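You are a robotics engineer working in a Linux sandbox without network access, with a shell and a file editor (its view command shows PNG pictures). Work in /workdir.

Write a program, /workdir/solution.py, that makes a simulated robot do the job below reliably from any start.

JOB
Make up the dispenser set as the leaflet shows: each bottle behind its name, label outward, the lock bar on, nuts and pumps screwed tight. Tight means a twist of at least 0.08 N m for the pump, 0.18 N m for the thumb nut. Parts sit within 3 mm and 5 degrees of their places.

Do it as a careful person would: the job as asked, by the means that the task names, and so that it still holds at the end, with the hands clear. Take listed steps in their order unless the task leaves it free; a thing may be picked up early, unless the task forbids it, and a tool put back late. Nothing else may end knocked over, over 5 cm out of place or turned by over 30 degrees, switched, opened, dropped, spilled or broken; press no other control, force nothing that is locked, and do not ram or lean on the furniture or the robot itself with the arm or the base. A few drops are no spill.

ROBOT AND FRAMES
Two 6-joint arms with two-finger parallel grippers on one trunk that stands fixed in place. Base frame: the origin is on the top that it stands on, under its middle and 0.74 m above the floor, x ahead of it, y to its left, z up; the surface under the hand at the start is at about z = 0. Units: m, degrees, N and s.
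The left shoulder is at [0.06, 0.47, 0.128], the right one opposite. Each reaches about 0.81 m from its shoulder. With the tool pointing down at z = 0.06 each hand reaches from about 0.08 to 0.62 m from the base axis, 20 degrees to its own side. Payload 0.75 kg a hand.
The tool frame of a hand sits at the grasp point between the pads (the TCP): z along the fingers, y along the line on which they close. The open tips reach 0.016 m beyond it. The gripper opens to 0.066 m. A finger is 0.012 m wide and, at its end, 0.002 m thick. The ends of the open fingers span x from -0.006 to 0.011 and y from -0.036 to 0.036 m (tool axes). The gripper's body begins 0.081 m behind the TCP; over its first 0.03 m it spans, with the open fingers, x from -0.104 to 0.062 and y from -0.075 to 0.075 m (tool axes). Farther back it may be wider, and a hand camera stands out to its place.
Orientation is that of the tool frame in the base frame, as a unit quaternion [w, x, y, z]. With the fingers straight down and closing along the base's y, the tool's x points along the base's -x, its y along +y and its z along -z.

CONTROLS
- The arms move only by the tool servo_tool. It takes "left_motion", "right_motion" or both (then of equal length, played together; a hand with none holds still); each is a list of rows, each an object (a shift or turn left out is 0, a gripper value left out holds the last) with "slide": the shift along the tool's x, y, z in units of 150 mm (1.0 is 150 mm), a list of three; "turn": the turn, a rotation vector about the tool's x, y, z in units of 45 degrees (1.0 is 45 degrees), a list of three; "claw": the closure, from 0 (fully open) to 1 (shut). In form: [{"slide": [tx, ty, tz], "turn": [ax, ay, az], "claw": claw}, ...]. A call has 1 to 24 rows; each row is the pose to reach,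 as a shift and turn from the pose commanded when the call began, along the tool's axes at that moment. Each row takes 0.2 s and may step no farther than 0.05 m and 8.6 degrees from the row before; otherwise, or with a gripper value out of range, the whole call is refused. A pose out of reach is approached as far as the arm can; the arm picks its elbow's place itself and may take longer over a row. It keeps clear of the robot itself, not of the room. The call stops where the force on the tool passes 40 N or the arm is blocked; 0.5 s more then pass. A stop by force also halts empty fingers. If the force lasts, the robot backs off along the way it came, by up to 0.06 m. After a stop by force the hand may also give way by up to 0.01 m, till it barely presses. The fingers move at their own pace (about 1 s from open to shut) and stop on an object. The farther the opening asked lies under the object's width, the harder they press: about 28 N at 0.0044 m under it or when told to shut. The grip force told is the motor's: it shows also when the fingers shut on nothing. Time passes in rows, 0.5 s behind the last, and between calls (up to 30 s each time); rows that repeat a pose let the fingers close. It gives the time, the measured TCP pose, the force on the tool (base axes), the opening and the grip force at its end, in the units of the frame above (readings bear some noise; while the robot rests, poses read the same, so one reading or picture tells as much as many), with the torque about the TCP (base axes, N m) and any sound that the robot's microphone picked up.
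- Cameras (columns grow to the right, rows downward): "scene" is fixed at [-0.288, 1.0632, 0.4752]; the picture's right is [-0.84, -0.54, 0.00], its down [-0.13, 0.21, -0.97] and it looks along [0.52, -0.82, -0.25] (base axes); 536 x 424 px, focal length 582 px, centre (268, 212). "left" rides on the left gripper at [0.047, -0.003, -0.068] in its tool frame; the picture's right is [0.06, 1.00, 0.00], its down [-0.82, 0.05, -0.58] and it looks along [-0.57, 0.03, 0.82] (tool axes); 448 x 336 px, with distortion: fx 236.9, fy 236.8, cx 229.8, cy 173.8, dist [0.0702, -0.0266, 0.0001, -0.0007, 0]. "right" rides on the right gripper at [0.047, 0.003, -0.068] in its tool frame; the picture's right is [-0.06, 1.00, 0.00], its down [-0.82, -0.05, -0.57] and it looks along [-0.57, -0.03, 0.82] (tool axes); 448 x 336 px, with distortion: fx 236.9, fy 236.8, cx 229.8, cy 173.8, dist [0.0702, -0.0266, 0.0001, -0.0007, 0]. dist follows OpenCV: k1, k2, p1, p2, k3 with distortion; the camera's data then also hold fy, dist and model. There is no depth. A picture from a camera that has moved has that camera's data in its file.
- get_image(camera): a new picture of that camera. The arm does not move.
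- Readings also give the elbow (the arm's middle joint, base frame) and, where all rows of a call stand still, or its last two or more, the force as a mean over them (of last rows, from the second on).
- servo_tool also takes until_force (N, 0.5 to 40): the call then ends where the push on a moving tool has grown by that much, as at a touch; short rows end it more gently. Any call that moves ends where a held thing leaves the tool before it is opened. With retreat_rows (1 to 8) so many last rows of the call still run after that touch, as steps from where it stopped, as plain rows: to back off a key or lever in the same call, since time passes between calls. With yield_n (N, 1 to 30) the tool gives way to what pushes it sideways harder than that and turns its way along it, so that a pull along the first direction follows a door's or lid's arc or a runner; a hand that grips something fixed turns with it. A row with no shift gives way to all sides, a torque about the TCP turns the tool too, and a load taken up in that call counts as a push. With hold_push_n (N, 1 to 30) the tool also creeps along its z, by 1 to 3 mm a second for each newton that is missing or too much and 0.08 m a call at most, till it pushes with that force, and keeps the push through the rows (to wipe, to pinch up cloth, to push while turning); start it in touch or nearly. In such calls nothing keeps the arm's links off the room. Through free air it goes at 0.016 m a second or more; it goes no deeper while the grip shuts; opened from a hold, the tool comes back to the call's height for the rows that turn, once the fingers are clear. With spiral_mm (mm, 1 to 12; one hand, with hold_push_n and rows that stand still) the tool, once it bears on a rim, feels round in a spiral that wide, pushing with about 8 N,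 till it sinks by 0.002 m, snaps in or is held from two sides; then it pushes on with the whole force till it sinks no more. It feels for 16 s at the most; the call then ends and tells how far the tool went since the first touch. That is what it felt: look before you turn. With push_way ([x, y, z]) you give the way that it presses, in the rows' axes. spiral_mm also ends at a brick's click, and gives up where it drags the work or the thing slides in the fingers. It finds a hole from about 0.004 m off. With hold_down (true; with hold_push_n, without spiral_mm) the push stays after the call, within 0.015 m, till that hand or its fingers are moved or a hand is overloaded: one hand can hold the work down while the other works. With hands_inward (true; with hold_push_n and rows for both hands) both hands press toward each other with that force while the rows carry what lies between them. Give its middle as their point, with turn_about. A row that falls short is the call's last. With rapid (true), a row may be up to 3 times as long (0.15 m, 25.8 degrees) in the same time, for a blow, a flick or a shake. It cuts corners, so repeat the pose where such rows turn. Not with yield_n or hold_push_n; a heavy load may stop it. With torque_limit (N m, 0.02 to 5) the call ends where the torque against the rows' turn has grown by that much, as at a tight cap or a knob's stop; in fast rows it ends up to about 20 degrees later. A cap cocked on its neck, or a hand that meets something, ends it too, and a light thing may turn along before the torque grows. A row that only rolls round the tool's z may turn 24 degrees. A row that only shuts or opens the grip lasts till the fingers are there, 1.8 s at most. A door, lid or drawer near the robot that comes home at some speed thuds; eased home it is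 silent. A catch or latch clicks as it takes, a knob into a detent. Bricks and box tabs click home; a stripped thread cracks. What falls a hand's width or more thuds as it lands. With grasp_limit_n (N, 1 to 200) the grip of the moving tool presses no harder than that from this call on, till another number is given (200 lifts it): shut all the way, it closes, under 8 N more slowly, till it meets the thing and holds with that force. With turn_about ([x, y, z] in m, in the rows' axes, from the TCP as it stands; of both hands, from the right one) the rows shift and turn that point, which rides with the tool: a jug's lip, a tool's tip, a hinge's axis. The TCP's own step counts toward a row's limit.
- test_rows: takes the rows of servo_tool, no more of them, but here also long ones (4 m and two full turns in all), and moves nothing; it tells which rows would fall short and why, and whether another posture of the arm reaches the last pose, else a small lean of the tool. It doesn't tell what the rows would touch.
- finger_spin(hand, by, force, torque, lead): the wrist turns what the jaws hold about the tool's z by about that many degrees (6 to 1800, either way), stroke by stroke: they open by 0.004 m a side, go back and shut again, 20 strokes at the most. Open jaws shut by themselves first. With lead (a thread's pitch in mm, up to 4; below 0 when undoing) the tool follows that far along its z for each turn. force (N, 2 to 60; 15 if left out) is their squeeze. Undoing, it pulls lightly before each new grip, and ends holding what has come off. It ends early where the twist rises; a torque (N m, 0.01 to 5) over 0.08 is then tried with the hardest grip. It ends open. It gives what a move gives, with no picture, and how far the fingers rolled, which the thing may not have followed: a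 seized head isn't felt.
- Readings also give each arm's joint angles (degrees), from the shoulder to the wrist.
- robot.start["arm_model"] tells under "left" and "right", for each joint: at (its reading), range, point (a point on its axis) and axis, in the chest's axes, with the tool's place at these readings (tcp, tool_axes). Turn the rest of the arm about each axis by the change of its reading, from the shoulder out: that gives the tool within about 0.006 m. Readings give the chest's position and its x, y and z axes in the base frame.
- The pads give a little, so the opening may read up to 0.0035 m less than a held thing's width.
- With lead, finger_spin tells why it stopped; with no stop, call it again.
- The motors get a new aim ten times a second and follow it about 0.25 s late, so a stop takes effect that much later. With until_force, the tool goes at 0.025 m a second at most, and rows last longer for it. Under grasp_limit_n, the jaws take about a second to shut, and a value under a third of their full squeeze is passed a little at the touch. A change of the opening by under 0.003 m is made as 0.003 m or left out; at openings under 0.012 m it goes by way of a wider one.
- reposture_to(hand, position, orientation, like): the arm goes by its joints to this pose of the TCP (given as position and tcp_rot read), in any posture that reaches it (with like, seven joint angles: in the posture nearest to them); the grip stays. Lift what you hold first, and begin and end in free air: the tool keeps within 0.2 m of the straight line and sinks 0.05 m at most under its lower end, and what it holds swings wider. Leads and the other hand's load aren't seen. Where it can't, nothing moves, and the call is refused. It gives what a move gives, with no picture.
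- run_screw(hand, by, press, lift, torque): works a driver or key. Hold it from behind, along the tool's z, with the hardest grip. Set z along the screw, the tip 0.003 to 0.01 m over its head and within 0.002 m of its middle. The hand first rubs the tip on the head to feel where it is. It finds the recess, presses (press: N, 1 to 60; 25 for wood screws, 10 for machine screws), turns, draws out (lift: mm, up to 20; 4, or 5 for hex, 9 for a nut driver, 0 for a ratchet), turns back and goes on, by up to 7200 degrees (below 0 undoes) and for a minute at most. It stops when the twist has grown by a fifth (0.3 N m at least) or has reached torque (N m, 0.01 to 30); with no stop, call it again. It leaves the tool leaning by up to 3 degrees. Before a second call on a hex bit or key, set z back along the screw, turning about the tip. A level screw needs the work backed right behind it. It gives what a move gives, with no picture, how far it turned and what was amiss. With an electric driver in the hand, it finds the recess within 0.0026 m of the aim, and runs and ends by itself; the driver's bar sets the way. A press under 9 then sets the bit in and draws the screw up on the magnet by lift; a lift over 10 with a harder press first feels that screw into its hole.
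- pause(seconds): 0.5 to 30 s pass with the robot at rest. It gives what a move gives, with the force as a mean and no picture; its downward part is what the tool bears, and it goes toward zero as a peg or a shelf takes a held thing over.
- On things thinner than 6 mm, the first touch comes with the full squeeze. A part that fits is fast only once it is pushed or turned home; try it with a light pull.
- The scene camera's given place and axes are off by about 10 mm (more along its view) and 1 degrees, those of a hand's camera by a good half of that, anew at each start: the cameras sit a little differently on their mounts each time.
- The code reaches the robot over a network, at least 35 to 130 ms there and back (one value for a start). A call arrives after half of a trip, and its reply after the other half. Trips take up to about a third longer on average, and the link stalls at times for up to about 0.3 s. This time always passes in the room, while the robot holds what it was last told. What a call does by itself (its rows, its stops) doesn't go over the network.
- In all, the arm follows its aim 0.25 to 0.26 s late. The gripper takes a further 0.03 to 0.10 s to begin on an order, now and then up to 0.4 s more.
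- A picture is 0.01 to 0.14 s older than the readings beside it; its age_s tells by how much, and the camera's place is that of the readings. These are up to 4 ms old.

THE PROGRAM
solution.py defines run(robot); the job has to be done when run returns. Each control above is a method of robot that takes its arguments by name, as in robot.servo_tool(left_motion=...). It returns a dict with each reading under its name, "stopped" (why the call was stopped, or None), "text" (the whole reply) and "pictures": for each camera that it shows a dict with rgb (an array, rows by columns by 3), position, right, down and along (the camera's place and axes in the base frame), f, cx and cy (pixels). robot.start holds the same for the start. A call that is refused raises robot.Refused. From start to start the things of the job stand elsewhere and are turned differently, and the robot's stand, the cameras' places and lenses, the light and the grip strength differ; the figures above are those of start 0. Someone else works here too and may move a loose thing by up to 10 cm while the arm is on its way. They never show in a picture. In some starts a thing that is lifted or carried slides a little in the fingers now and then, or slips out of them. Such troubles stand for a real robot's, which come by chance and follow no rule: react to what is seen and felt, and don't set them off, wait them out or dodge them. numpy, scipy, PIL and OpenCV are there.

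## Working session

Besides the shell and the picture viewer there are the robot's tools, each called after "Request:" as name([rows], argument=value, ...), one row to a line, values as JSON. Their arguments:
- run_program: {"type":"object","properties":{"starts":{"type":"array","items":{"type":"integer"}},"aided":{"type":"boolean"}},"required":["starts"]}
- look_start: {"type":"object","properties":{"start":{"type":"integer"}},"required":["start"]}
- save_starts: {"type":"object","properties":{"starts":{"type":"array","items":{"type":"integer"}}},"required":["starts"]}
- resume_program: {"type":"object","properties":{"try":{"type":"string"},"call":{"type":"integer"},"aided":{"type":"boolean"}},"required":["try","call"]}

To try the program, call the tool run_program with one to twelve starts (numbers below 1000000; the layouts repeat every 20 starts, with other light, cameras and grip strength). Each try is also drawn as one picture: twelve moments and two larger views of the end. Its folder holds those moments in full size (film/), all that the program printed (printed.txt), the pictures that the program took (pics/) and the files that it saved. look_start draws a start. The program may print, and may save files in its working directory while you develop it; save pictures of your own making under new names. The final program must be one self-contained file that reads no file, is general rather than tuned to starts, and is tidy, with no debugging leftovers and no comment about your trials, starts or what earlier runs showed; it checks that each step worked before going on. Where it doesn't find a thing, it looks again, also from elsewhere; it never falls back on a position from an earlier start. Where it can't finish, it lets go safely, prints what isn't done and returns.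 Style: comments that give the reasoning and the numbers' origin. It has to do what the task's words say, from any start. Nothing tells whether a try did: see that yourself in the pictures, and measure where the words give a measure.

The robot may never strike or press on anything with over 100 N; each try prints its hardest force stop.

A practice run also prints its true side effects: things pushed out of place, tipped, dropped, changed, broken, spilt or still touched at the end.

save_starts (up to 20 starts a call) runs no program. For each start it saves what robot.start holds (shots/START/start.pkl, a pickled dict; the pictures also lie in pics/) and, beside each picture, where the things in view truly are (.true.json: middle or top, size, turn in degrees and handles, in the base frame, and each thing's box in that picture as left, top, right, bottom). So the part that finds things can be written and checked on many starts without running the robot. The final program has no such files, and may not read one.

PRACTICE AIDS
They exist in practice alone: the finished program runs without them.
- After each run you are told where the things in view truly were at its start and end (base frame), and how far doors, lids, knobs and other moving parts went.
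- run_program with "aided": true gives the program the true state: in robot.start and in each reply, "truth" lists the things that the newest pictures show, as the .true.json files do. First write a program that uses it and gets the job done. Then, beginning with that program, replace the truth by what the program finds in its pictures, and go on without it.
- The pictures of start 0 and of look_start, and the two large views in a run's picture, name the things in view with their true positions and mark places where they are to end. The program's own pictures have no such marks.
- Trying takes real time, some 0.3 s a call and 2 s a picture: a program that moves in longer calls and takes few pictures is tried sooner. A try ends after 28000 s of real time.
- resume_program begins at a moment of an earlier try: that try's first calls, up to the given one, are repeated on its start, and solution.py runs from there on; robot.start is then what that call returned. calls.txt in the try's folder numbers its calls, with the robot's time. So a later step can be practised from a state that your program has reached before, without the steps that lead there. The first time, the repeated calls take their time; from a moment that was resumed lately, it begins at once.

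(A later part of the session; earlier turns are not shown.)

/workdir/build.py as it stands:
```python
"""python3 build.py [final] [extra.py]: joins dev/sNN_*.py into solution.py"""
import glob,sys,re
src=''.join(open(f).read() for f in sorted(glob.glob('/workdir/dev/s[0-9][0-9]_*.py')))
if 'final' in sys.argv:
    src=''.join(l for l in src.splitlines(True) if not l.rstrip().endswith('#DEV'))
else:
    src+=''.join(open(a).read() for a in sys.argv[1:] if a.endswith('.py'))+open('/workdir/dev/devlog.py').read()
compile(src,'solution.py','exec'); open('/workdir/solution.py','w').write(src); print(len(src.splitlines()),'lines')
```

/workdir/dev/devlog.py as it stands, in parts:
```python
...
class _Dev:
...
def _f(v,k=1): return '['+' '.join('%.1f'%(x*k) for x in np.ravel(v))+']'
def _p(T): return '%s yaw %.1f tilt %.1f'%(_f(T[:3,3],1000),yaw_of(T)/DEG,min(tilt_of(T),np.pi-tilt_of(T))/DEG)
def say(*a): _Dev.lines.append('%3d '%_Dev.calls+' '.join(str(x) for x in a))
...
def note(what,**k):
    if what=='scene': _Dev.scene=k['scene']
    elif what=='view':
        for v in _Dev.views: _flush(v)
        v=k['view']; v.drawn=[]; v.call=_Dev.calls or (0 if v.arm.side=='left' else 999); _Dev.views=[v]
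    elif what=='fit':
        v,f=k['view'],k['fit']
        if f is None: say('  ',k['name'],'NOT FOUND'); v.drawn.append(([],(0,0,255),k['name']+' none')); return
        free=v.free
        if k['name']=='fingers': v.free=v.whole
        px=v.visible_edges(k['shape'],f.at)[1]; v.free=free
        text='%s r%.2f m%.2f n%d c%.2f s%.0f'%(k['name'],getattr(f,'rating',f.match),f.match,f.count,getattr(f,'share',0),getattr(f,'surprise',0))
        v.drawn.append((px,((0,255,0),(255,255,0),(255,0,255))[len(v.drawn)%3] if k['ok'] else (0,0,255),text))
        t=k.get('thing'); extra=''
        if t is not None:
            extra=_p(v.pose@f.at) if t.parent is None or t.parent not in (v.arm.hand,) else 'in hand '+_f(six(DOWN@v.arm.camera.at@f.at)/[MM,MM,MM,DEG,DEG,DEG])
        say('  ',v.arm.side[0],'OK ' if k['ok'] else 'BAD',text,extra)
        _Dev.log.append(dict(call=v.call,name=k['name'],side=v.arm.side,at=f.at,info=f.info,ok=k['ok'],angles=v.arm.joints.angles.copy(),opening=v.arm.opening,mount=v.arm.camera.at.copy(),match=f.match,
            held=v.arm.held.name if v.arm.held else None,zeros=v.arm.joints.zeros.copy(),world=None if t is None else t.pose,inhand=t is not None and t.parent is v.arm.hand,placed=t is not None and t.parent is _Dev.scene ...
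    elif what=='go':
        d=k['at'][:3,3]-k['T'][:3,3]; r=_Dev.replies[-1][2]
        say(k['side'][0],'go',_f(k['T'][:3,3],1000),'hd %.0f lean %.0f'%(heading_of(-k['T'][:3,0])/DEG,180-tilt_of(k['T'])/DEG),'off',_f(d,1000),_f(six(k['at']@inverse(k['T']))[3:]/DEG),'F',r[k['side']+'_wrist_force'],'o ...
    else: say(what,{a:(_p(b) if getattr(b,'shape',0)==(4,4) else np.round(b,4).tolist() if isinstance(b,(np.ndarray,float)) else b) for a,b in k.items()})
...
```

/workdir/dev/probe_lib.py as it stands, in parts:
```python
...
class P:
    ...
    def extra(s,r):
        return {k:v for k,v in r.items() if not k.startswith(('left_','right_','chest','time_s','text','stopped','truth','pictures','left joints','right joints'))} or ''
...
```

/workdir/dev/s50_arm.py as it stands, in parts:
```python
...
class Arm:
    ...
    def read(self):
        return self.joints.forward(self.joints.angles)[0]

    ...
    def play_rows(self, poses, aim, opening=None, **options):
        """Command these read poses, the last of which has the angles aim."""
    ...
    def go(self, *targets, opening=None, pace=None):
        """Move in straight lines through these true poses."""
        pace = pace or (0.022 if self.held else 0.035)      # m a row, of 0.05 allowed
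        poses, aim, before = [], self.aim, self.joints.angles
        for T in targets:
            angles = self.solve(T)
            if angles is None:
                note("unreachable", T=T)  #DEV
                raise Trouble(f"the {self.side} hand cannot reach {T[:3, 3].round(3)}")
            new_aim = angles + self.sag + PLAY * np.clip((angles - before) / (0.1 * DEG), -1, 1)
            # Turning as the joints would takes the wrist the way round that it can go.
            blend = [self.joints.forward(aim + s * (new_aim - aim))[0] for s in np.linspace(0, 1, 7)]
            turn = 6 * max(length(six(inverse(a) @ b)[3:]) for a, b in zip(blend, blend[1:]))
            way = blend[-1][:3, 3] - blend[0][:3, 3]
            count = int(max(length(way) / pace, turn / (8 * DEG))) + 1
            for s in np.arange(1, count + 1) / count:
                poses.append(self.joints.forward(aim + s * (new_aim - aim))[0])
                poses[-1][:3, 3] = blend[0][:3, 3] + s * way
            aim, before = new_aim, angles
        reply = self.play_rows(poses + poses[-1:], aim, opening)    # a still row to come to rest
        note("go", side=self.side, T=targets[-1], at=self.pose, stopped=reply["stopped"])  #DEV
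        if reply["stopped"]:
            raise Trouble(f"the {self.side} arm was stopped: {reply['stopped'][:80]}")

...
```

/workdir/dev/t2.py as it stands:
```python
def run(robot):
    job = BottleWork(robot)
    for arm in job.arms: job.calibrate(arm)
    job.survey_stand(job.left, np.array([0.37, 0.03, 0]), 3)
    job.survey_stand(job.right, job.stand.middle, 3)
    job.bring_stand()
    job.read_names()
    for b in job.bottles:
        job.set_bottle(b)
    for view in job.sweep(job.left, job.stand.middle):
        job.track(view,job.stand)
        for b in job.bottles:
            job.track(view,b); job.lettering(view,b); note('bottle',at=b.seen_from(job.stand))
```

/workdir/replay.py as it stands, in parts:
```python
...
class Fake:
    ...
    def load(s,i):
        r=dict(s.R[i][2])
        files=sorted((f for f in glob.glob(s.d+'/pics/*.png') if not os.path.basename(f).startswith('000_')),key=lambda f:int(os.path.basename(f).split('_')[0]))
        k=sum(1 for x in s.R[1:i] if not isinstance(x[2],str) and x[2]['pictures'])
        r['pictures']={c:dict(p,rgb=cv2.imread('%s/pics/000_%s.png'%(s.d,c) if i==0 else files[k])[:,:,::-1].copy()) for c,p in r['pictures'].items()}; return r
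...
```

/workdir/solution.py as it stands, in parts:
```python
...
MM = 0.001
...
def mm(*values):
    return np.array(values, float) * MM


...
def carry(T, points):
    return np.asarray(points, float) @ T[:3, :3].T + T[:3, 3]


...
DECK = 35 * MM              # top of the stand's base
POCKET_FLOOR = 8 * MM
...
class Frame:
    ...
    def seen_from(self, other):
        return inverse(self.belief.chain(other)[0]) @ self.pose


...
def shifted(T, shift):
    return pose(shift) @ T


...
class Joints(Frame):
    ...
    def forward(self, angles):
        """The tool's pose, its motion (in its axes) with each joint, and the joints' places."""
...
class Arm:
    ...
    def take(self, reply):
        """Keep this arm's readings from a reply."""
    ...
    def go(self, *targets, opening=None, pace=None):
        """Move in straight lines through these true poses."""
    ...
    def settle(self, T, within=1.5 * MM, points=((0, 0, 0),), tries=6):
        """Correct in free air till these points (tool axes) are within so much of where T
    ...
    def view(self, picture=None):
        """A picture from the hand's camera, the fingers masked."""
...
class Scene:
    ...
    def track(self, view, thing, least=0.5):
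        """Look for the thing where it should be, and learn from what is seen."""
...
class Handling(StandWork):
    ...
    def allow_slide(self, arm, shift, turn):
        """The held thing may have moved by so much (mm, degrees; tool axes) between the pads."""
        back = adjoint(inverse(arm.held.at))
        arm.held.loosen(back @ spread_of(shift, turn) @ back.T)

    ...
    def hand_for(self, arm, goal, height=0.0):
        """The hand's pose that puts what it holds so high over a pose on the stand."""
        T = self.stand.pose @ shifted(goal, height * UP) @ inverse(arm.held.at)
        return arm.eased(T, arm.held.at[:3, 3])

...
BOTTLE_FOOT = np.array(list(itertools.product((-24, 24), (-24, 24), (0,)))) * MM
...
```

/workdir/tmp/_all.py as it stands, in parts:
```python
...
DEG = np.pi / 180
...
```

View /workdir/tmp/m.png

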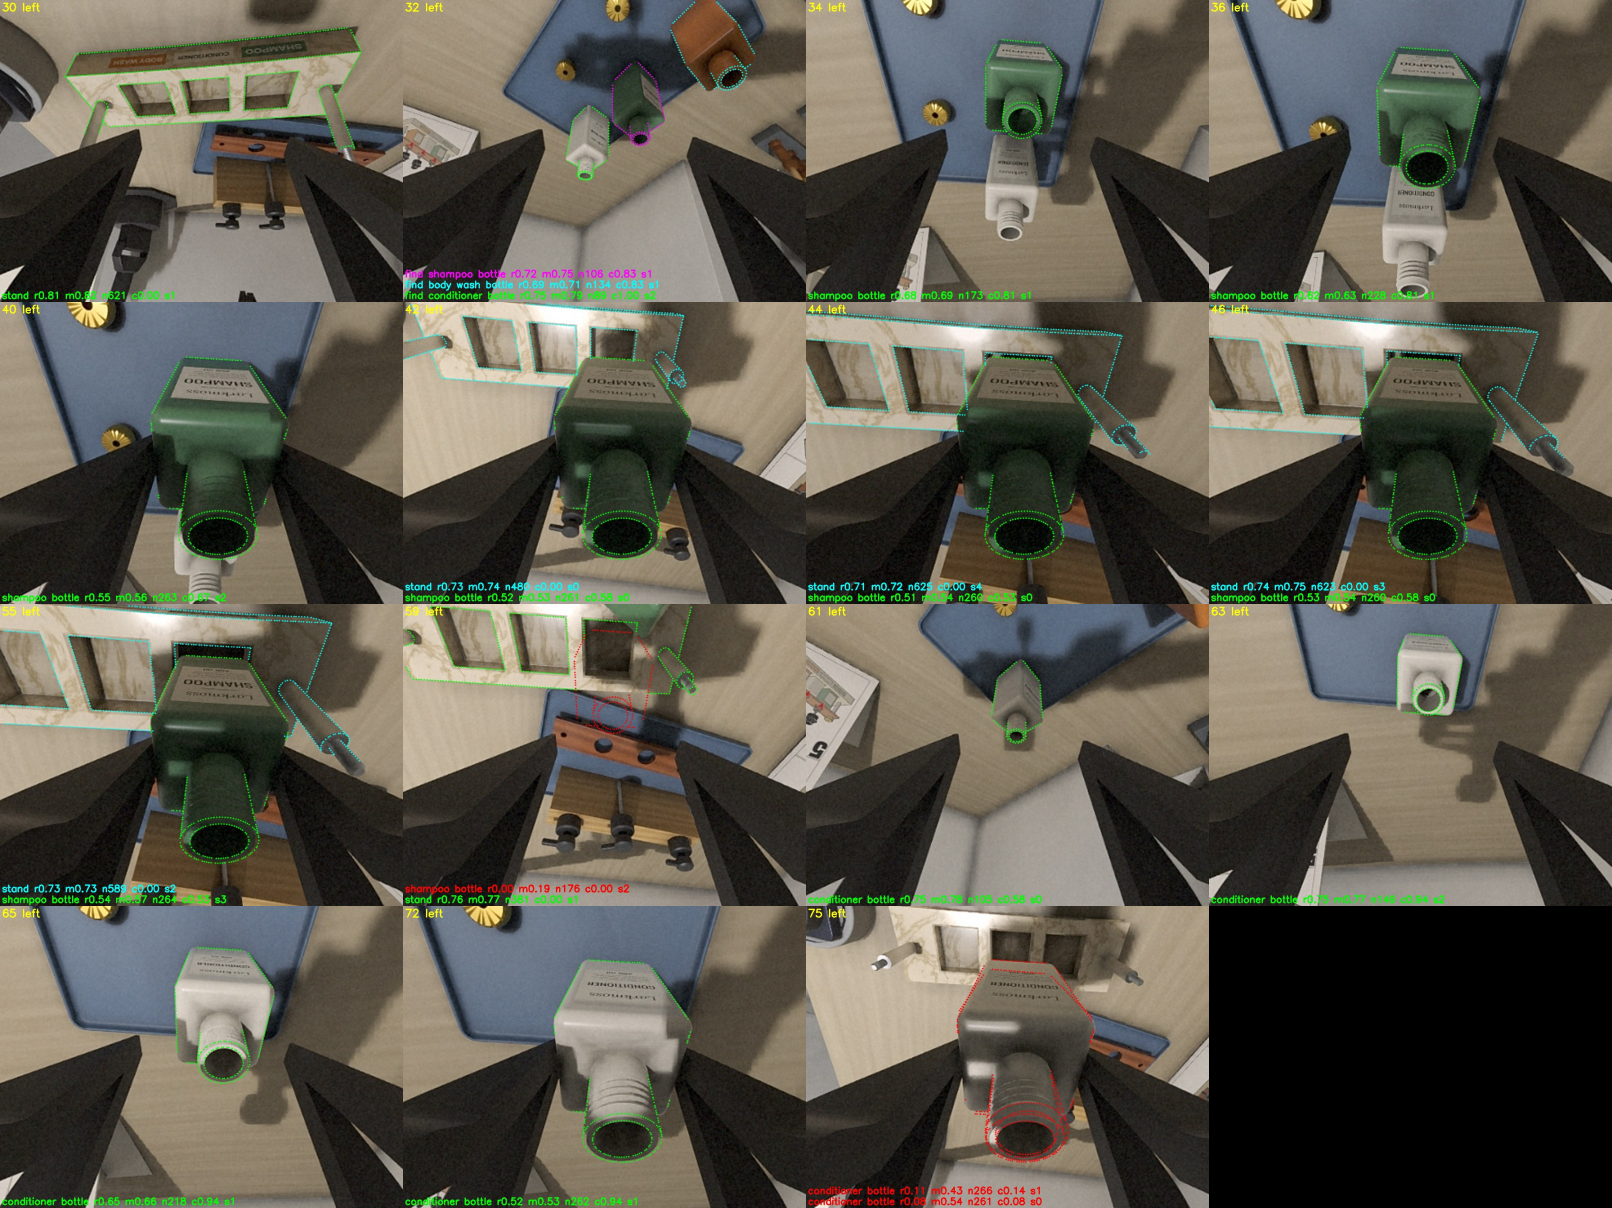

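```bash
cd /workdir && python3 - <<'E'
import pickle
R=pickle.load(open('runs/012_start19/log.pkl','rb'))['replies']
for i in (21,22,25,26,27):
    print(i,R[i][0],len(R[i][1].get('right_motion',[])),{k:v for k,v in R[i][2].items() if k not in('pictures','text') and not k.startswith(('left','chest'))}); print(R[i][2]['text'][:700]); print()
E
```

```text
21 servo_tool 7 {'stopped': None, 'time_s': 38.3, 'right_position': [0.1085, -0.0227, 0.0622], 'right_tcp_rot': [-0.013, 0.716, -0.698, 0.015], 'right_wrist_force': [7.0, -3.7, -2.1], 'right_wrist_torque': [0.03, 0.24, 0.03], 'right_opening': 0.0118, 'right_finger_force': 28.3, 'right_joint angles': [84.8, 23.4, 0.0, 89.7, -2.5, 66.9, -5.7], 'right_elbow': [0.076, -0.2971, 0.3799], "right joints allow a turn about the tool's z of": [180.0, -50.0]}
time_s: 38.3
left_position: [0.3214, 0.3276, 0.2373]
left_tcp_rot: [-0.006, -0.001, 1.0, 0.021]
left_wrist_force: [1.9, -1.3, 0.8]
left_wrist_torque: [0.05, -0.04, 0.04]
left_opening: 0.0661
left_finger_force: 0.1
left_joint angles: [29.7, -10.5, 0.0, 99.9, -1.7, 92.4, 29.7]
left_elbow: [0.063, 0.468, 0.434]
right_position: [0.1085, -0.0227, 0.0622]
right_tcp_rot: [-0.013, 0.716, -0.698, 0.015]
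right_wrist_force: [7.0, -3.7, -2.1]
right_wrist_torque: [0.03, 0.24, 0.03]
right_opening: 0.0118
right_finger_force: 28.3
right_joint angles: [84.8, 23.4, 0.0, 89.7, -2.5, 66.9, -5.7]
right_elbow: [0.076, -0.2971, 0.3799]
right joints allow a turn about the tool's z of: [180.0, -50.0]
chest position:

22 servo_tool 3 {'stopped': None, 'time_s': 39.3, 'right_position': [0.1074, -0.0215, 0.0624], 'right_tcp_rot': [-0.014, 0.712, -0.702, 0.016], 'right_wrist_force': [7.4, -11.6, 0.7], 'right_wrist_torque': [0.07, 0.26, 0.07], 'right_opening': 0.0118, 'right_finger_force': 28.3, 'right_joint angles': [85.0, 23.6, 0.0, 89.4, -2.7, 67.1, -4.8], 'right_elbow': [0.075, -0.2959, 0.379], 'right hand out of reach, approached as far as the arm can': "row 2 (row 2: the arm would meet the robot's body; short by 0.013 m and 0.0 degrees)", "right joints allow a turn about the tool's z of": [180.0, -50.0]}
time_s: 39.3
left_position: [0.3214, 0.3277, 0.2374]
left_tcp_rot: [-0.006, -0.001, 1.0, 0.021]
left_wrist_force: [1.9, 0.2, 0.2]
left_wrist_torque: [-0.01, -0.05, 0.01]
left_opening: 0.0661
left_finger_force: 0.1
left_joint angles: [29.7, -10.5, 0.0, 99.9, -1.7, 92.4, 29.7]
left_elbow: [0.063, 0.468, 0.434]
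right_position: [0.1074, -0.0215, 0.0624]
right_tcp_rot: [-0.014, 0.712, -0.702, 0.016]
right_wrist_force: [7.4, -11.6, 0.7]
right_wrist_torque: [0.07, 0.26, 0.07]
right_opening: 0.0118
right_finger_force: 28.3
right_joint angles: [85.0, 23.6, 0.0, 89.4, -2.7, 67.1, -4.8]
right_elbow: [0.075, -0.2959, 0.379]
right hand out of reach, approached as far as the arm can: row 2 (row 2: the arm

25 servo_tool 4 {'stopped': None, 'time_s': 42.4, 'right_position': [0.1133, -0.0265, 0.062], 'right_tcp_rot': [-0.01, 0.732, -0.681, 0.006], 'right_wrist_force': [-12.0, 5.1, 0.2], 'right_wrist_torque': [-0.13, 0.28, -0.03], 'right_opening': 0.0118, 'right_finger_force': 28.0, 'right_joint angles': [83.7, 22.6, 0.0, 91.1, -1.3, 65.9, -9.9], 'right_elbow': [0.0791, -0.3011, 0.3818], "right joints allow a turn about the tool's z of": [180.0, -160.0]}
time_s: 42.4
left_position: [0.3214, 0.3277, 0.2374]
left_tcp_rot: [-0.006, -0.001, 1.0, 0.021]
left_wrist_force: [1.0, 1.0, -0.1]
left_wrist_torque: [-0.01, -0.05, 0.03]
left_opening: 0.0661
left_finger_force: 0.0
left_joint angles: [29.7, -10.5, 0.0, 99.9, -1.7, 92.4, 29.7]
left_elbow: [0.063, 0.468, 0.434]
right_position: [0.1133, -0.0265, 0.062]
right_tcp_rot: [-0.01, 0.732, -0.681, 0.006]
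right_wrist_force: [-12.0, 5.1, 0.2]
right_wrist_torque: [-0.13, 0.28, -0.03]
right_opening: 0.0118
right_finger_force: 28.0
right_joint angles: [83.7, 22.6, 0.0, 91.1, -1.3, 65.9, -9.9]
right_elbow: [0.0791, -0.3011, 0.3818]
right joints allow a turn about the tool's z of: [180.0, -160.0]
chest positi

26 servo_tool 1 {'stopped': None, 'time_s': 43.8, 'right_position': [0.1419, -0.0307, 0.0621], 'right_tcp_rot': [-0.017, 0.717, -0.696, 0.015], 'right_wrist_force': [-3.8, 3.1, -0.3], 'right_mean force': [-5.97, 4.65, 0.91], 'right_wrist_torque': [0.01, 0.0, -0.09], 'right_opening': 0.0661, 'right_finger_force': 1.1, 'right_joint angles': [80.6, 22.5, 0.0, 91.2, -2.8, 65.8, -10.0], 'right_elbow': [0.0879, -0.3022, 0.3821], "right joints allow a turn about the tool's z of": [180.0, -160.0]}
time_s: 43.8
left_position: [0.3213, 0.3278, 0.2375]
left_tcp_rot: [-0.006, -0.001, 1.0, 0.021]
left_wrist_force: [1.4, -1.4, -0.1]
left_mean force: [1.01, -0.99, 0.0]
left_wrist_torque: [-0.01, 0.0, -0.02]
left_opening: 0.0661
left_finger_force: 0.0
left_joint angles: [29.7, -10.5, 0.0, 99.9, -1.7, 92.4, 29.7]
left_elbow: [0.063, 0.468, 0.434]
right_position: [0.1419, -0.0307, 0.0621]
right_tcp_rot: [-0.017, 0.717, -0.696, 0.015]
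right_wrist_force: [-3.8, 3.1, -0.3]
right_mean force: [-5.97, 4.65, 0.91]
right_wrist_torque: [0.01, 0.0, -0.09]
right_opening: 0.0661
right_finger_force: 1.1
right_joint angles: [80.6, 22.5, 0.0, 91.2, -2.8, 65.8, -10.0]
right_elbow: [0.0879, -0.3022, 0.3821]
rig

27 servo_tool 9 {'stopped': None, 'time_s': 46.3, 'right_position': [0.2462, -0.1022, 0.2789], 'right_tcp_rot': [0.107, -0.584, 0.802, 0.065], 'right_wrist_force': [-0.1, -0.3, -3.7], 'right_wrist_torque': [0.04, -0.04, 0.07], 'right_opening': 0.0654, 'right_finger_force': 0.1, 'right_joint angles': [62.5, 1.2, 0.0, 80.0, 1.3, 84.4, -9.7], 'right_elbow': [0.0902, -0.4111, 0.4268], "right joints allow a turn about the tool's z of": [180.0, -160.0]}
time_s: 46.3
left_position: [0.3213, 0.3278, 0.2375]
left_tcp_rot: [-0.006, -0.001, 1.0, 0.021]
left_wrist_force: [0.9, -1.5, 0.9]
left_wrist_torque: [0.02, -0.04, 0.02]
left_opening: 0.0661
left_finger_force: 0.0
left_joint angles: [29.7, -10.5, 0.0, 99.9, -1.7, 92.4, 29.7]
left_elbow: [0.063, 0.468, 0.434]
right_position: [0.2462, -0.1022, 0.2789]
right_tcp_rot: [0.107, -0.584, 0.802, 0.065]
right_wrist_force: [-0.1, -0.3, -3.7]
right_wrist_torque: [0.04, -0.04, 0.07]
right_opening: 0.0654
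right_finger_force: 0.1
right_joint angles: [62.5, 1.2, 0.0, 80.0, 1.3, 84.4, -9.7]
right_elbow: [0.0902, -0.4111, 0.4268]
right joints allow a turn about the tool's z of: [180.0, -160.0]
chest position:
```

```bash
cd /workdir && python3 - <<'E'
s=open('dev/devlog.py').read()
s=s.replace("""'F',r[k['side']+'_wrist_force'],'op',r[k['side']+'_opening'],k['stopped'] or '')""","""'F',_f(r[k['side']+'_wrist_force']),'lag',_f((k['arm'].aim-k['arm'].joints.angles)/DEG),'mv',_f((k['arm'].joints.angles-k['before'])/DEG),k['stopped'] or '')""")
open('dev/devlog.py','w').write(s)
s=open('dev/s50_arm.py').read()
s=s.replace('''        reply = self.play_rows(poses + poses[-1:], aim, opening)    # a still row to come to rest
        note("go", side=self.side, T=targets[-1], at=self.pose, stopped=reply["stopped"])  #DEV''','''        was = self.joints.angles  #DEV
        reply = self.play_rows(poses + poses[-1:], aim, opening)    # a still row to come to rest
        note("go", side=self.side, T=targets[-1], at=self.pose, stopped=reply["stopped"], arm=self, before=was)  #DEV''')
open('dev/s50_arm.py','w').write(s)
E
python3 build.py dev/t2.py; python3 replay.py runs/012_start9 2>&1 | tail -1; grep ' go ' tmp/replay/dev.txt | sed 's/hd.*off/off/' | tail -32; cat runs/012_start9/calls.txt | head -5
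```

```text
1564 lines
Trouble: the conditioner bottle has slipped
 21 l go [97.4 -21.2 66.0] off [45.1 6.5 -1.2] [0.2 -2.1 3.7] F [10.0 8.9 3.7] lag [4.3 0.5 -0.5 2.8 0.1 0.1] mv [14.0 2.0 -3.2 -1.5 1.2 18.3] 
 22 l go [56.8 -26.9 66.0] off [45.2 3.2 -1.8] [0.1 -2.2 3.5] F [11.6 8.2 2.9] lag [4.2 0.5 -0.7 3.0 0.2 0.2] mv [4.8 0.8 -1.3 -0.1 0.5 4.7] 
 23 l go [52.6 -24.5 66.0] off [49.3 0.8 -1.8] [0.1 -2.2 3.8] F [13.4 -7.3 5.2] lag [4.7 -0.7 0.9 3.0 -0.2 0.4] mv [0.0 -0.0 0.0 0.0 -0.0 0.2] 
 24 l go [48.5 -22.1 66.0] off [51.8 -0.7 -2.0] [-0.3 -2.3 4.2] F [14.1 -9.0 3.8] lag [5.0 -0.7 0.8 3.0 0.1 0.2] mv [0.2 -0.5 0.8 -0.1 -0.8 0.7] 
 27 l go [177.7 120.0 286.8] off [-1.4 -2.4 -5.7] [0.3 -0.2 -0.3] F [0.7 -4.7 1.5] lag [-0.8 -0.7 -0.0 1.0 0.4 -0.8] mv [-14.3 -37.9 12.3 2.3 11.0 -91.1] 
 29 l go [221.4 93.1 174.1] off [0.1 1.5 -2.3] [0.2 -0.1 0.2] F [0.2 -0.1 2.7] lag [-0.3 0.5 0.2 0.9 -0.1 -0.9] mv [-10.7 3.8 18.8 14.4 -28.5 -34.8] 
 31 l go [276.9 282.0 250.9] off [-2.6 -1.7 -1.9] [-0.4 0.1 -0.4] F [0.1 -0.3 -2.4] lag [-0.7 -0.2 -0.6 0.1 0.2 -0.1] mv [-9.9 -13.2 -3.7 -28.4 35.9 115.5] 
 33 l go [347.3 361.8 170.0] off [-1.6 -1.8 -0.9] [-0.8 0.1 0.0] F [-0.3 -1.7 2.3] lag [-0.2 0.6 0.2 -0.2 -0.1 -0.4] mv [-30.8 7.5 7.0 15.1 -12.2 -70.1] 
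 35 l go [347.5 361.0 127.5] off [-1.5 -0.4 0.2] [-0.8 0.0 0.2] F [-1.0 -0.2 2.5] lag [0.2 0.8 0.3 -0.4 -0.2 -0.3] mv [0.1 2.3 5.9 -0.1 -8.1 -0.5] 
 37 l go [347.4 361.2 97.7] off [-0.6 -0.7 0.5] [-0.7 0.0 0.1] F [1.2 1.2 1.8] lag [0.1 0.6 0.6 -0.3 -0.4 0.5] mv [0.1 2.4 3.4 -0.2 -5.7 0.1] 
 39 l go [345.9 360.2 127.8] off [-2.9 -0.9 -4.6] [-0.3 0.7 0.1] F [1.0 -0.2 -5.9] lag [-0.2 -0.6 -0.7 -0.1 0.1 0.1] mv [-0.0 -2.1 -2.9 0.5 5.6 0.0] 
 41 l go [285.8 9.6 245.1] off [2.3 -2.4 -6.5] [0.6 0.1 -0.0] F [-5.4 10.4 -7.9] lag [-0.1 -1.0 1.1 0.6 -0.6 -0.5] mv [43.3 45.1 -89.1 -1.2 42.1 -26.3] 
 43 l go [287.1 6.8 158.1] off [2.0 0.8 -15.4] [1.5 0.6 -0.4] F [5.8 -10.6 -0.4] lag [0.1 -1.9 0.3 0.5 -0.2 -0.1] mv [-0.1 -4.6 27.3 -0.2 -19.8 -0.8] 
 45 l go [287.8 6.4 134.1] off [0.7 -0.4 -6.4] [0.6 0.4 -0.2] F [3.0 -5.8 -0.3] lag [-0.2 -1.3 1.1 0.6 -0.7 0.3] mv [-0.2 -0.2 3.3 0.6 -3.4 -0.1] 
 47 l go [288.0 6.2 134.0] off [-0.7 1.9 -6.3] [1.0 0.5 -0.1] F [-4.1 5.6 -4.6] lag [-0.2 -1.0 0.5 0.5 -0.7 -0.2] mv [-0.1 -0.3 0.5 0.0 0.6 -0.1] 
 48 l go [288.0 6.2 134.0] off [0.7 -1.5 -4.3] [0.1 0.2 0.0] F [0.3 -1.3 -3.1] lag [-0.1 -1.4 0.0 0.4 -0.5 0.2] mv [-0.0 -0.0 -0.4 0.1 -0.6 0.1] 
 49 l go [288.0 6.2 134.0] off [0.6 0.7 -4.4] [0.6 0.3 -0.1] F [4.2 -7.3 -2.3] lag [-0.0 -1.8 0.9 0.4 -0.6 0.1] mv [-0.0 -0.0 0.1 -0.2 0.5 -0.1] 
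 50 l go [288.0 6.2 134.0] off [0.5 0.5 -3.9] [0.6 0.2 0.2] F [5.0 -9.3 -2.7] lag [0.0 -2.1 0.9 0.6 -0.9 0.1] mv [0.0 -0.1 0.0 -0.0 -0.1 0.3] 
 51 l go [288.0 6.2 134.0] off [0.2 -0.3 -1.4] [-0.2 0.1 0.0] F [3.5 -7.3 -2.8] lag [0.0 -2.0 0.6 0.5 -0.5 -0.5] mv [-0.0 -0.5 0.4 0.2 -0.6 -0.2] 
 52 l go [288.0 6.3 120.0] off [0.6 -0.7 7.6] [-0.6 -0.6 -0.2] F [2.3 -4.2 6.5] lag [-0.0 -0.6 1.1 0.6 -0.8 0.1] mv [0.1 -0.5 1.7 -0.4 -2.0 -0.1] 
 53 l go [288.0 6.3 101.0] off [0.7 -1.2 26.3] [-2.2 -1.2 -0.2] F [-0.1 3.5 18.3] lag [-0.1 1.2 1.6 0.6 -1.5 0.4] mv [-0.1 -1.3 2.3 0.2 -2.6 -0.1] 
 54 l go [288.0 6.3 95.0] off [0.4 -1.1 32.3] [-2.5 -1.3 -0.1] F [-1.6 4.6 23.6] lag [-0.1 1.7 1.8 0.6 -1.8 0.3] mv [0.0 -0.4 0.6 -0.0 -0.6 0.2] 
 58 l go [289.3 4.1 197.6] off [-0.0 0.4 11.6] [-1.2 -0.7 0.3] F [-3.5 7.3 -2.9] lag [-0.1 -0.2 0.3 0.6 -0.4 -0.1] mv [0.0 -0.1 -14.8 -0.1 13.5 0.4] 
 60 l go [367.8 285.6 250.9] off [-3.2 -1.9 5.3] [-1.5 -0.8 -0.5] F [4.5 -3.8 2.7] lag [-0.3 -0.7 0.3 -0.3 0.1 0.3] mv [-24.7 -37.0 44.9 -13.9 -8.9 91.8] 
 62 l go [446.9 342.9 197.6] off [-2.6 -3.5 6.4] [-1.4 -1.4 -0.3] F [-5.4 1.3 -2.7] lag [-0.3 0.4 -1.0 -0.4 0.5 -0.3] mv [-20.7 12.6 -6.8 14.7 -2.1 -66.9] 
 64 l go [446.5 342.0 127.5] off [-1.9 -2.2 7.4] [-1.2 -1.5 -0.3] F [-0.1 -0.8 2.1] lag [-0.0 0.5 -0.3 -0.4 0.4 0.0] mv [0.1 2.0 10.7 -0.1 -12.7 -0.9] 
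 66 l go [446.4 342.0 97.7] off [-0.7 -2.3 7.6] [-1.1 -1.4 -0.2] F [0.2 -0.8 2.3] lag [-0.0 0.3 0.0 -0.3 0.3 0.7] mv [0.1 1.8 3.3 -0.1 -5.0 0.0] 
 67 l go [446.4 342.0 97.7] off [-0.6 -2.3 7.9] [-1.1 -1.0 -0.3] F [-4.3 0.6 -0.3] lag [-0.1 0.1 -0.3 -0.4 -0.2 0.8] mv [-0.0 0.3 -0.5 0.1 0.6 -0.1] 
 68 l go [446.4 342.0 97.7] off [0.8 -2.0 3.8] [-0.5 -0.5 0.1] F [-5.4 1.3 -0.5] lag [-0.1 -0.1 -0.1 -0.5 -0.2 0.6] mv [0.1 0.8 -0.4 -0.4 0.2 0.7] 
 69 l go [446.4 342.0 97.7] off [-0.9 -0.4 0.4] [-0.2 -0.2 -0.0] F [1.1 -0.9 2.0] lag [-0.2 0.1 0.3 -0.5 0.1 0.1] mv [-0.0 0.1 0.5 -0.3 -0.3 -0.1] 
 71 l go [445.4 341.8 128.0] off [-0.1 0.3 -5.1] [0.3 0.9 0.0] F [1.2 -0.9 -6.2] lag [-0.1 -1.6 -0.3 -0.4 -0.2 0.5] mv [-0.1 -1.0 -3.6 0.0 5.5 0.0] 
 74 l go [221.4 -1.8 272.9] off [1.0 2.4 -3.3] [1.0 -0.8 0.4] F [-3.8 10.7 -7.8] lag [-0.3 0.6 -2.2 0.7 0.5 -0.2] mv [53.2 21.1 -62.1 -1.4 37.7 -17.1] 
1 2.7 s servo_tool
2 5.1 s servo_tool
3 5.2 s get_image
4 9.4 s servo_tool
5 9.5 s get_image
```

```bash
cd /workdir && cat > build.py <<'E'
"""python3 build.py [final] [extra.py] [RUN CALL]: joins dev/sNN_*.py into solution.py.
With RUN and CALL the job's state at that call is embedded; extra.py then defines resume(job)."""
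import glob,sys,re,os,io,pickle,base64,zlib
src=''.join(open(f).read() for f in sorted(glob.glob('/workdir/dev/s[0-9][0-9]_*.py')))
if 'final' in sys.argv:
    src=''.join(l for l in src.splitlines(True) if not l.rstrip().endswith('#DEV'))
else:
    src+=''.join(open(a).read() for a in sys.argv[1:] if a.endswith('.py'))
    rest=[a for a in sys.argv[1:] if not a.endswith('.py')]
    if rest:
        import replay
        d,n=os.path.abspath('runs/'+rest[0]),int(rest[1]); cache=f'{d}/state{n}.bin'
        if not os.path.exists(cache): open(cache,'wb').write(replay.state_at(d,n))
        src+='''
_STATE=%r
def run(robot):
    import io,base64,zlib
    class U(pickle.Unpickler):
        def persistent_load(s,n): return robot if n=='robot' else None if n=='none' else globals().get(n) or globals()['Job']
    job=U(io.BytesIO(zlib.decompress(base64.b64decode(_STATE)))).load(); _Dev.scene=job; _Dev.calls=%d
    job.__class__=[c for c in globals().values() if isinstance(c,type) and issubclass(c,Scene)][-1]
    for a in job.arms: a.take(robot.start)
    resume(job)
'''%(base64.b64encode(zlib.compress(open(cache,'rb').read())).decode(),n)
    src+=open('/workdir/dev/devlog.py').read()
compile(src,'solution.py','exec'); open('/workdir/solution.py','w').write(src); print(len(src.splitlines()),'lines')
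E
cat > replay.py <<'E'
"""python3 replay.py RUN_DIR : runs solution.py against the recorded replies (in tmp/replay)."""
import sys,os,io,pickle,glob,shutil,numpy as np,cv2
class Done(BaseException): pass
class Fake:
    class Refused(Exception): pass
    hook=None
    def __init__(s,d):
        s.d=d; s.R=pickle.load(open(d+'/log.pkl','rb'))['replies']; s.i=0
        s.files=sorted((f for f in glob.glob(s.d+'/pics/*.png') if not os.path.basename(f).startswith('000_')),key=lambda f:int(os.path.basename(f).split('_')[0]))
        s.files=s.files[len(s.files)-sum(1 for x in s.R[1:] if not isinstance(x[2],str) and x[2]['pictures']):]
        s.start=s.load(0)
    def load(s,i):
        r=dict(s.R[i][2])
        k=sum(1 for x in s.R[1:i] if not isinstance(x[2],str) and x[2]['pictures'])
        def rd(f): im=cv2.imread(f); return None if im is None else im[:,:,::-1].copy()
        r['pictures']={c:dict(p,rgb=rd('%s/pics/000_%s.png'%(s.d,c) if i==0 else s.files[k])) for c,p in r['pictures'].items()}; return r
    def __getattr__(s,name):
        def call(**k):
            s.i+=1
            if s.hook: s.hook()
            if s.i>=len(s.R) or s.R[s.i][0]!=name: print('diverged at',s.i,name); raise Done()
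            if isinstance(s.R[s.i][2],str): raise s.Refused(s.R[s.i][2])
            return s.load(s.i)
        return call
def play(d,src,out,hook=None):
    shutil.rmtree(out,ignore_errors=True); os.makedirs(out); here=os.getcwd(); os.chdir(out)
    g={'__name__':'sol'}; exec(compile(open(src).read(),src,'exec'),g); f=Fake(d)
    if hook: f.hook=lambda: hook(g)
    try: g['run'](f)
    except Done: pass
    finally: os.chdir(here)
def state_at(d,n):
    buf=io.BytesIO()
    def hook(g):
        if g['_Dev'].calls<n: return
        names={id(v):k for k,v in g.items() if isinstance(v,g['Kind']) or isinstance(v,type) and v.__module__=='sol'}
        class P(pickle.Pickler):
            def persistent_id(s,o): return 'robot' if isinstance(o,g['_Recorder']) else 'none' if isinstance(o,g['View']) else names.get(id(o))
        P(buf).dump(g['_Dev'].scene); raise Done()
    play(d,d+'/solution.py','/workdir/tmp/replay_state',hook); assert buf.tell(); return buf.getvalue()
if __name__=='__main__':
    play(os.path.abspath(sys.argv[1]),'/workdir/solution.py','/workdir/tmp/replay'+(sys.argv[2] if len(sys.argv)>2 else ''))
E
cat > dev/e1.py <<'E'
def resume(job):
    arm=job.left; b=arm.held; goal=b.goal; depth=DECK-POCKET_FLOOR
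    # resync test
    def resync():
        T=arm.joints.forward(arm.joints.angles+arm.sag)[0]; q=Rotation.from_matrix(T[:3,:3]).as_quat(); aim=arm.joints.angles+arm.sag
        r=arm.call('reposture_to',hand=arm.side,position=T[:3,3].tolist(),orientation=[q[3],*q[:3]],like=np.insert(aim/DEG,2,0).tolist()); arm.aim=aim
        say('resync',_f((arm.aim-arm.joints.angles)/DEG),_p(b.seen_from(job.stand)))
    for off in ((0,3),(2.5,-2.5),(-4,0),(0,0)):
        g=shifted(goal,mm(*off,0))
        arm.go(job.hand_for(arm,g,depth+0.006),pace=0.006)
        arm.settle(job.hand_for(arm,g,depth+0.006),1.3*MM,carry(b.at,BOTTLE_FOOT),3)
        say('before',off,_p(b.seen_from(job.stand)))
        r=arm.play_rows([arm.joints.forward(arm.aim)[0]]*3,arm.aim,hold_push_n=8,spiral_mm=5)
        say('after',_p(b.seen_from(job.stand)),'lag',_f((arm.aim-arm.joints.angles)/DEG))
        v=arm.view(); job.allow_slide(arm,1,1); job.track(v,b,.3); job.track(v,job.stand)
        say('seen',_p(b.seen_from(job.stand)))
        arm.aim=arm.joints.angles+arm.sag
        arm.go(job.hand_for(arm,g,depth+0.03),pace=0.01)
        resync()
E
python3 build.py dev/e1.py 012_start9 51
```

```text
1580 lines
```

Request:
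resume_program(try="012_start9", call=51)

```text
start 9: the program ran to its end; ended at 180 s after 32 calls; force stops 0; side effects: soap shampoo is still touched; picture: runs/013_start9/film.png
truly, at the start (base frame, m): dispenser stand middle [0.37, 0.033, 0.064], turned -177.0 degrees; shampoo bottle middle [0.343, 0.361, 0.068], turned -100.0 degrees; conditioner bottle middle [0.441, 0.343, 0.068], turned -100.0 degrees; body wash bottle middle [0.244, 0.379, 0.068], turned -100.0 degrees; lock bar middle [0.375, -0.118, 0.024], turned -6.0 degrees; pump middle [0.275, -0.198, 0.074], turned -96.0 degrees; pump middle [0.347, -0.188, 0.074], turned -63.0 degrees; pump middle [0.444, -0.215, 0.074], turned -96.0 degrees; thumb nut middle [0.377, 0.268, 0.016], turned -10.0 degrees; blue bottle tray middle [0.337, 0.326, 0.007], turned -100.0 degrees; blue pump tray middle [0.371, -0.162, 0.047], turned -96.0 degrees; dispenser leaflet middle [0.689, -0.02, 0.133], turned -88.0 degrees
truly, at the end (base frame, m): dispenser stand middle [0.224, -0.004, 0.064], turned -170.0 degrees; shampoo bottle middle [0.293, 0.01, 0.12], turned -171.0 degrees; conditioner bottle middle [0.441, 0.343, 0.068], turned -100.0 degrees; body wash bottle middle [0.244, 0.379, 0.068], turned -100.0 degrees; lock bar middle [0.375, -0.118, 0.024], turned -6.0 degrees; pump middle [0.275, -0.198, 0.074], turned -96.0 degrees; pump middle [0.347, -0.188, 0.074], turned -63.0 degrees; pump middle [0.444, -0.215, 0.074], turned -96.0 degrees; thumb nut middle [0.377, 0.268, 0.016], turned -10.0 degrees; blue pump tray middle [0.371, -0.162, 0.047], turned -96.0 degrees; blue bottle tray middle [0.337, 0.326, 0.007], turned -100.0 degrees; dispenser leaflet middle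 [0.689, -0.02, 0.133], turned -88.0 degrees
```

```bash
cd /workdir && cut -c1-520 runs/013_start9/dev.txt | sed 's/hd.*off/off/'; tail -3 runs/013_start9/calls.txt; ls runs/013_start9/pics | head -30
```

```text
 52 l go [288.5 3.3 134.0] off [1.7 0.3 4.8] [-0.7 -0.5 -0.1] F [-3.9 7.7 -4.7] lag [0.2 -0.5 -0.2 0.6 -0.2 0.4] mv [0.0 0.1 -1.4 -0.3 0.5 -0.1] 
 53 l go [288.5 3.3 134.0] off [1.8 -0.2 7.7] [-1.0 -0.6 -0.1] F [-4.2 8.4 -4.7] lag [0.1 -0.4 0.2 0.7 -0.4 0.3] mv [0.0 -0.1 -0.4 0.0 0.2 0.0] 
 54 l go [288.5 3.3 134.0] off [-0.4 1.6 1.0] [-0.2 0.2 -0.1] F [-0.8 2.7 -1.6] lag [0.2 -0.1 0.1 0.5 -0.1 0.5] mv [-0.0 0.2 0.9 0.3 -0.1 -0.1] 
 55 l go [288.5 3.3 134.0] off [-0.0 0.3 0.8] [0.1 0.0 -0.0] F [-4.1 8.6 -4.8] lag [0.2 -0.2 -0.3 0.4 -0.4 0.5] mv [0.1 0.5 -0.9 -0.3 0.6 0.3] 
 55 before (0, 3) [-66.1 2.5 41.8] yaw -0.0 tilt 0.1
 56 CALL servo_tool {'hold_push_n': 8, 'spiral_mm': 5} t 101.2 the left tool went since the first touch: [-0.0007, 0.0018, -0.0029]
 56 after [-66.3 5.7 32.0] yaw -0.3 tilt 1.5 lag [0.1 0.9 -4.2 0.4 3.8 0.7]
 57    l OK  shampoo bottle r0.46 m0.47 n258 c0.58 s4 in hand [-1.2 0.9 -94.2 0.1 0.8 -88.4]
 57    l OK  stand r0.75 m0.75 n619 c0.00 s2 [222.1 -3.9 -0.2] yaw -170.1 tilt 0.1
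 57 seen [-67.5 7.6 31.0] yaw 1.0 tilt 1.5
 58 l go [287.7 3.5 159.3] off [-3.0 4.1 -7.5] [1.4 0.7 0.1] F [-3.5 7.2 -3.4] lag [-0.1 -0.2 -1.7 0.6 -0.5 -0.4] mv [-0.0 0.8 -6.5 0.2 8.7 -0.8] 
 59 CALL reposture_to {'hand': 'left', 'position': [0.28413132834634225, 0.008110942005045696, 0.15890804105782727], 'orientation': [np.float64(-0.02602151427023937), np.float64(0.6741143878756429), np.float64(0.7369317859405887), np.float64(-0.042710838490312444)], 'like': [61.914960213361226, 34.11551691554083, 0.0, 53.13012986406859, 5.606757785091275, 93.96936572667401, -22.708101318340514]} t 104.0 
 59 resync [0.1 -0.9 -0.3 0.1 -0.2 0.2] [-61.0 -4.0 53.0] yaw 0.1 tilt 1.9
 60 l go [284.3 8.6 135.3] off [-2.3 0.5 -6.8] [0.7 0.8 0.2] F [3.4 -6.5 4.8] lag [0.1 -1.6 0.2 -0.1 -0.7 -0.4] mv [0.0 -1.4 6.0 0.1 -5.5 0.0] 
 61 l go [284.3 8.6 135.3] off [-1.3 -0.5 -6.7] [0.3 0.6 -0.1] F [2.4 -4.1 2.5] lag [0.1 -1.6 -0.6 -0.0 -0.3 -0.1] mv [-0.0 -0.1 0.1 -0.0 -0.5 -0.3] 
 62 l go [284.3 8.6 135.3] off [-0.9 0.5 -6.5] [0.7 0.4 0.2] F [-0.1 1.5 -4.0] lag [0.1 -1.9 -0.8 0.0 -0.1 0.3] mv [0.0 0.0 -0.0 -0.3 0.2 0.3] 
 63 l go [284.3 8.6 135.3] off [0.1 0.0 -6.2] [0.6 0.2 0.3] F [2.0 -4.7 -3.9] lag [0.0 -2.4 -0.9 0.1 -0.0 -0.7] mv [-0.0 0.0 -0.1 -0.2 -0.1 0.2] 
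 63 before (2.5, -2.5) [-63.5 -3.5 34.8] yaw 0.3 tilt 0.6
 64 CALL servo_tool {'hold_push_n': 8, 'spiral_mm': 5} t 126.3 the left tool went since the first touch: [-0.0009, 0.0026, -0.003]
 64 after [-66.7 0.0 27.6] yaw -1.0 tilt 2.7 lag [0.1 0.4 -7.1 0.5 6.6 0.7]
 65    l OK  shampoo bottle r0.44 m0.45 n238 c0.56 s2 in hand [-1.2 1.9 -94.8 0.6 0.8 -87.4]
 65    l OK  stand r0.68 m0.69 n612 c0.00 s2 [222.1 -3.9 0.1] yaw -170.2 tilt 0.3
 65 seen [-68.0 1.6 27.1] yaw 0.1 tilt 3.4
 66 l go [284.0 7.8 159.9] off [-10.2 1.0 -7.3] [1.5 1.2 -0.9] F [-4.8 8.4 -4.9] lag [-0.8 -1.7 -1.9 -0.1 -0.6 -0.2] mv [0.7 3.0 -11.0 1.2 13.1 -0.1] 
 67 CALL reposture_to {'hand': 'left', 'position': [0.27414731226393196, 0.00996466652197947, 0.17321541218324918], 'orientation': [np.float64(-0.022724799466613307), np.float64(0.6893965190232128), np.float64(0.7224709516127074), np.float64(-0.047452577629761704)], 'like': [62.6628885523555, 32.202603171068226, 0.0, 53.692408851462694, 5.994947044317658, 94.821479327236, -24.23653283430707]} t 129.1 
 67 resync [0.1 -1.8 -0.5 0.1 0.0 -0.1] [-52.2 -7.3 57.7] yaw -1.0 tilt 1.8
 68 l go [290.8 6.5 135.9] off [-2.5 -1.1 6.5] [-0.7 -0.1 -0.4] F [-0.4 -1.3 0.6] lag [-0.2 -0.8 0.0 -0.1 -0.3 -0.4] mv [-1.2 0.1 1.6 -0.3 -4.2 -0.7] 
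 69 l go [290.8 6.5 135.9] off [-2.4 -1.0 6.2] [-0.7 -0.1 -0.3] F [-0.4 1.0 -0.1] lag [-0.2 -0.8 -0.0 -0.1 -0.3 0.3] mv [-0.0 -0.0 0.1 -0.0 -0.1 0.1] 
 70 l go [290.8 6.5 135.9] off [-0.9 -0.9 2.7] [-0.5 -0.3 -0.4] F [-0.3 1.6 -1.1] lag [-0.3 -0.6 -0.5 0.0 0.1 0.4] mv [-0.0 0.3 0.2 -0.3 -0.4 -0.1] 
 71 l go [290.8 6.5 135.9] off [-1.3 -0.1 -1.6] [0.5 0.2 0.1] F [-2.6 5.9 -2.6] lag [-0.4 -1.1 -0.6 0.3 -0.3 0.0] mv [-0.0 0.8 -0.5 0.0 0.8 0.5] 
 71 before (-4, 0) [-68.6 -1.0 39.4] yaw 0.1 tilt 0.5
 72 CALL servo_tool {'hold_push_n': 8, 'spiral_mm': 5} t 151.8 the left tool went since the first touch: [0.0009, -0.007, -0.0001]
 72 after [-68.4 9.6 29.2] yaw 3.2 tilt 0.5 lag [-0.7 -2.4 -0.2 0.2 1.7 -3.3]
 73    l OK  shampoo bottle r0.40 m0.41 n241 c0.56 s5 in hand [-0.2 2.5 -93.0 1.7 0.4 -88.1]
 73    l OK  stand r0.71 m0.73 n580 c0.00 s7 [222.3 -4.1 -0.1] yaw -170.1 tilt 0.2
 73 seen [-69.2 12.2 30.9] yaw 2.5 tilt 1.4
 74 l go [290.8 6.4 158.1] off [-6.8 -2.8 -15.8] [0.8 0.6 -0.5] F [-2.4 4.1 -4.9] lag [-1.1 -2.3 -2.7 -0.1 1.5 -0.8] mv [0.3 -0.3 -2.9 0.2 5.6 -2.6] 
 75 CALL reposture_to {'hand': 'left', 'position': [0.2880301349665312, 0.005675974925856808, 0.15816951931280504], 'orientation': [np.float64(-0.024484778686524624), np.float64(0.6791319556696562), np.float64(0.7322389629237397), np.float64(-0.04479267325518832)], 'like': [61.60156219871928, 35.03408033437885, 0.0, 51.68829534319116, 5.763298779167292, 94.31476666560958, -23.756954269665304]} t 154.7 
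 75 resync [-0.3 -1.4 -0.1 0.2 -0.2 -0.2] [-62.5 1.6 49.6] yaw -0.5 tilt 0.8
 76 l go [286.8 5.8 134.1] off [-0.1 0.7 -9.3] [0.8 0.3 -0.1] F [5.1 -10.4 -1.5] lag [-0.4 -2.4 -0.6 0.1 0.1 0.2] mv [-0.3 -0.6 4.4 -0.2 -3.7 0.0] 
 77 l go [286.8 5.8 134.1] off [-0.3 0.7 -7.1] [0.6 0.3 -0.1] F [3.6 -6.4 -3.3] lag [-0.3 -2.2 -1.2 0.2 0.2 0.2] mv [-0.0 -0.2 -0.1 0.1 0.1 0.0] 
 78 l go [286.8 5.8 134.1] off [-0.3 0.3 -3.5] [0.4 0.4 -0.0] F [1.7 -1.2 -5.5] lag [-0.2 -2.4 -1.1 0.0 -0.0 0.2] mv [-0.0 -0.1 -0.5 0.2 0.4 0.0] 
 79 l go [286.8 5.8 134.1] off [0.3 0.1 -2.7] [0.4 0.2 0.1] F [0.2 -1.9 -5.2] lag [-0.2 -2.8 -0.5 -0.1 -0.4 0.1] mv [0.0 0.0 -0.2 -0.1 0.1 0.2] 
 79 before (0, 0) [-66.1 -0.7 38.3] yaw 0.1 tilt 0.4
 80 CALL servo_tool {'hold_push_n': 8, 'spiral_mm': 5} t 177.2 the left tool went since the first touch: [0.0015, -0.0044, -0.0004]
 80 after [-68.1 9.7 30.0] yaw -0.3 tilt 2.7 lag [-0.1 -1.4 -4.4 -0.5 5.2 0.8]
 81    l OK  shampoo bottle r0.44 m0.48 n249 c0.56 s12 in hand [-0.4 0.6 -89.6 1.2 -0.5 -87.3]
 81    l OK  stand r0.77 m0.77 n633 c0.00 s2 [221.6 -3.6 0.2] yaw -170.1 tilt 0.1
 81 seen [-66.6 10.8 33.2] yaw 0.5 tilt 3.1
 82 l go [287.3 5.5 154.7] off [3.6 4.6 -8.7] [1.3 0.4 0.3] F [-4.3 9.9 -5.0] lag [0.4 -2.4 -1.7 0.2 -0.2 0.2] mv [-0.0 1.5 -7.1 -1.5 9.7 -0.1] 
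 83 CALL reposture_to {'hand': 'left', 'position': [0.29421882048452686, 0.012212904732361474, 0.17087532793565935], 'orientation': [np.float64(-0.013659381674321574), np.float64(0.680339062840208), np.float64(0.7319438471860904), np.float64(-0.034790594022059904)], 'like': [61.224098587813515, 33.69222567214232, 0.0, 51.484388405497086, 4.276295698664543, 95.091488406764, -24.27046431634484]} t 180.0 
 83 resync [-0.2 -2.2 -0.5 0.0 -0.0 -0.2] [-70.4 -4.6 57.1] yaw 0.3 tilt 1.0
 83 left zeros [1.9 0.3 -0.3 -4.4 -0.5 4.8] mount [5.0 -4.1 1.5] sag [-0.2 -2.2 -0.5 0.0 -0.3 -0.2]
 83 right zeros [1.0 0.1 0.2 -2.7 0.0 1.6] mount [4.7 3.9 -6.8] sag [0.0 0.0 0.0 0.0 0.0 0.0]
 83 stand [221.9 -3.5 0.1] yaw -170.1 tilt 0.2
 83 shampoo bottle [290.5 13.0 57.3] yaw -169.8 tilt 1.2
 83 conditioner bottle [444.4 343.1 4.0] yaw -9.2 tilt 0.2
 83 body wash bottle [246.1 379.6 4.6] yaw 79.8 tilt 0.1
 83 real 67 cpu 2
81 177.3 s get_image
82 179.2 s servo_tool
83 180.0 s reposture_to
072_left.json
072_left.png
082_left.json
082_left.png
092_left.json
092_left.png
101_left.json
101_left.png
```

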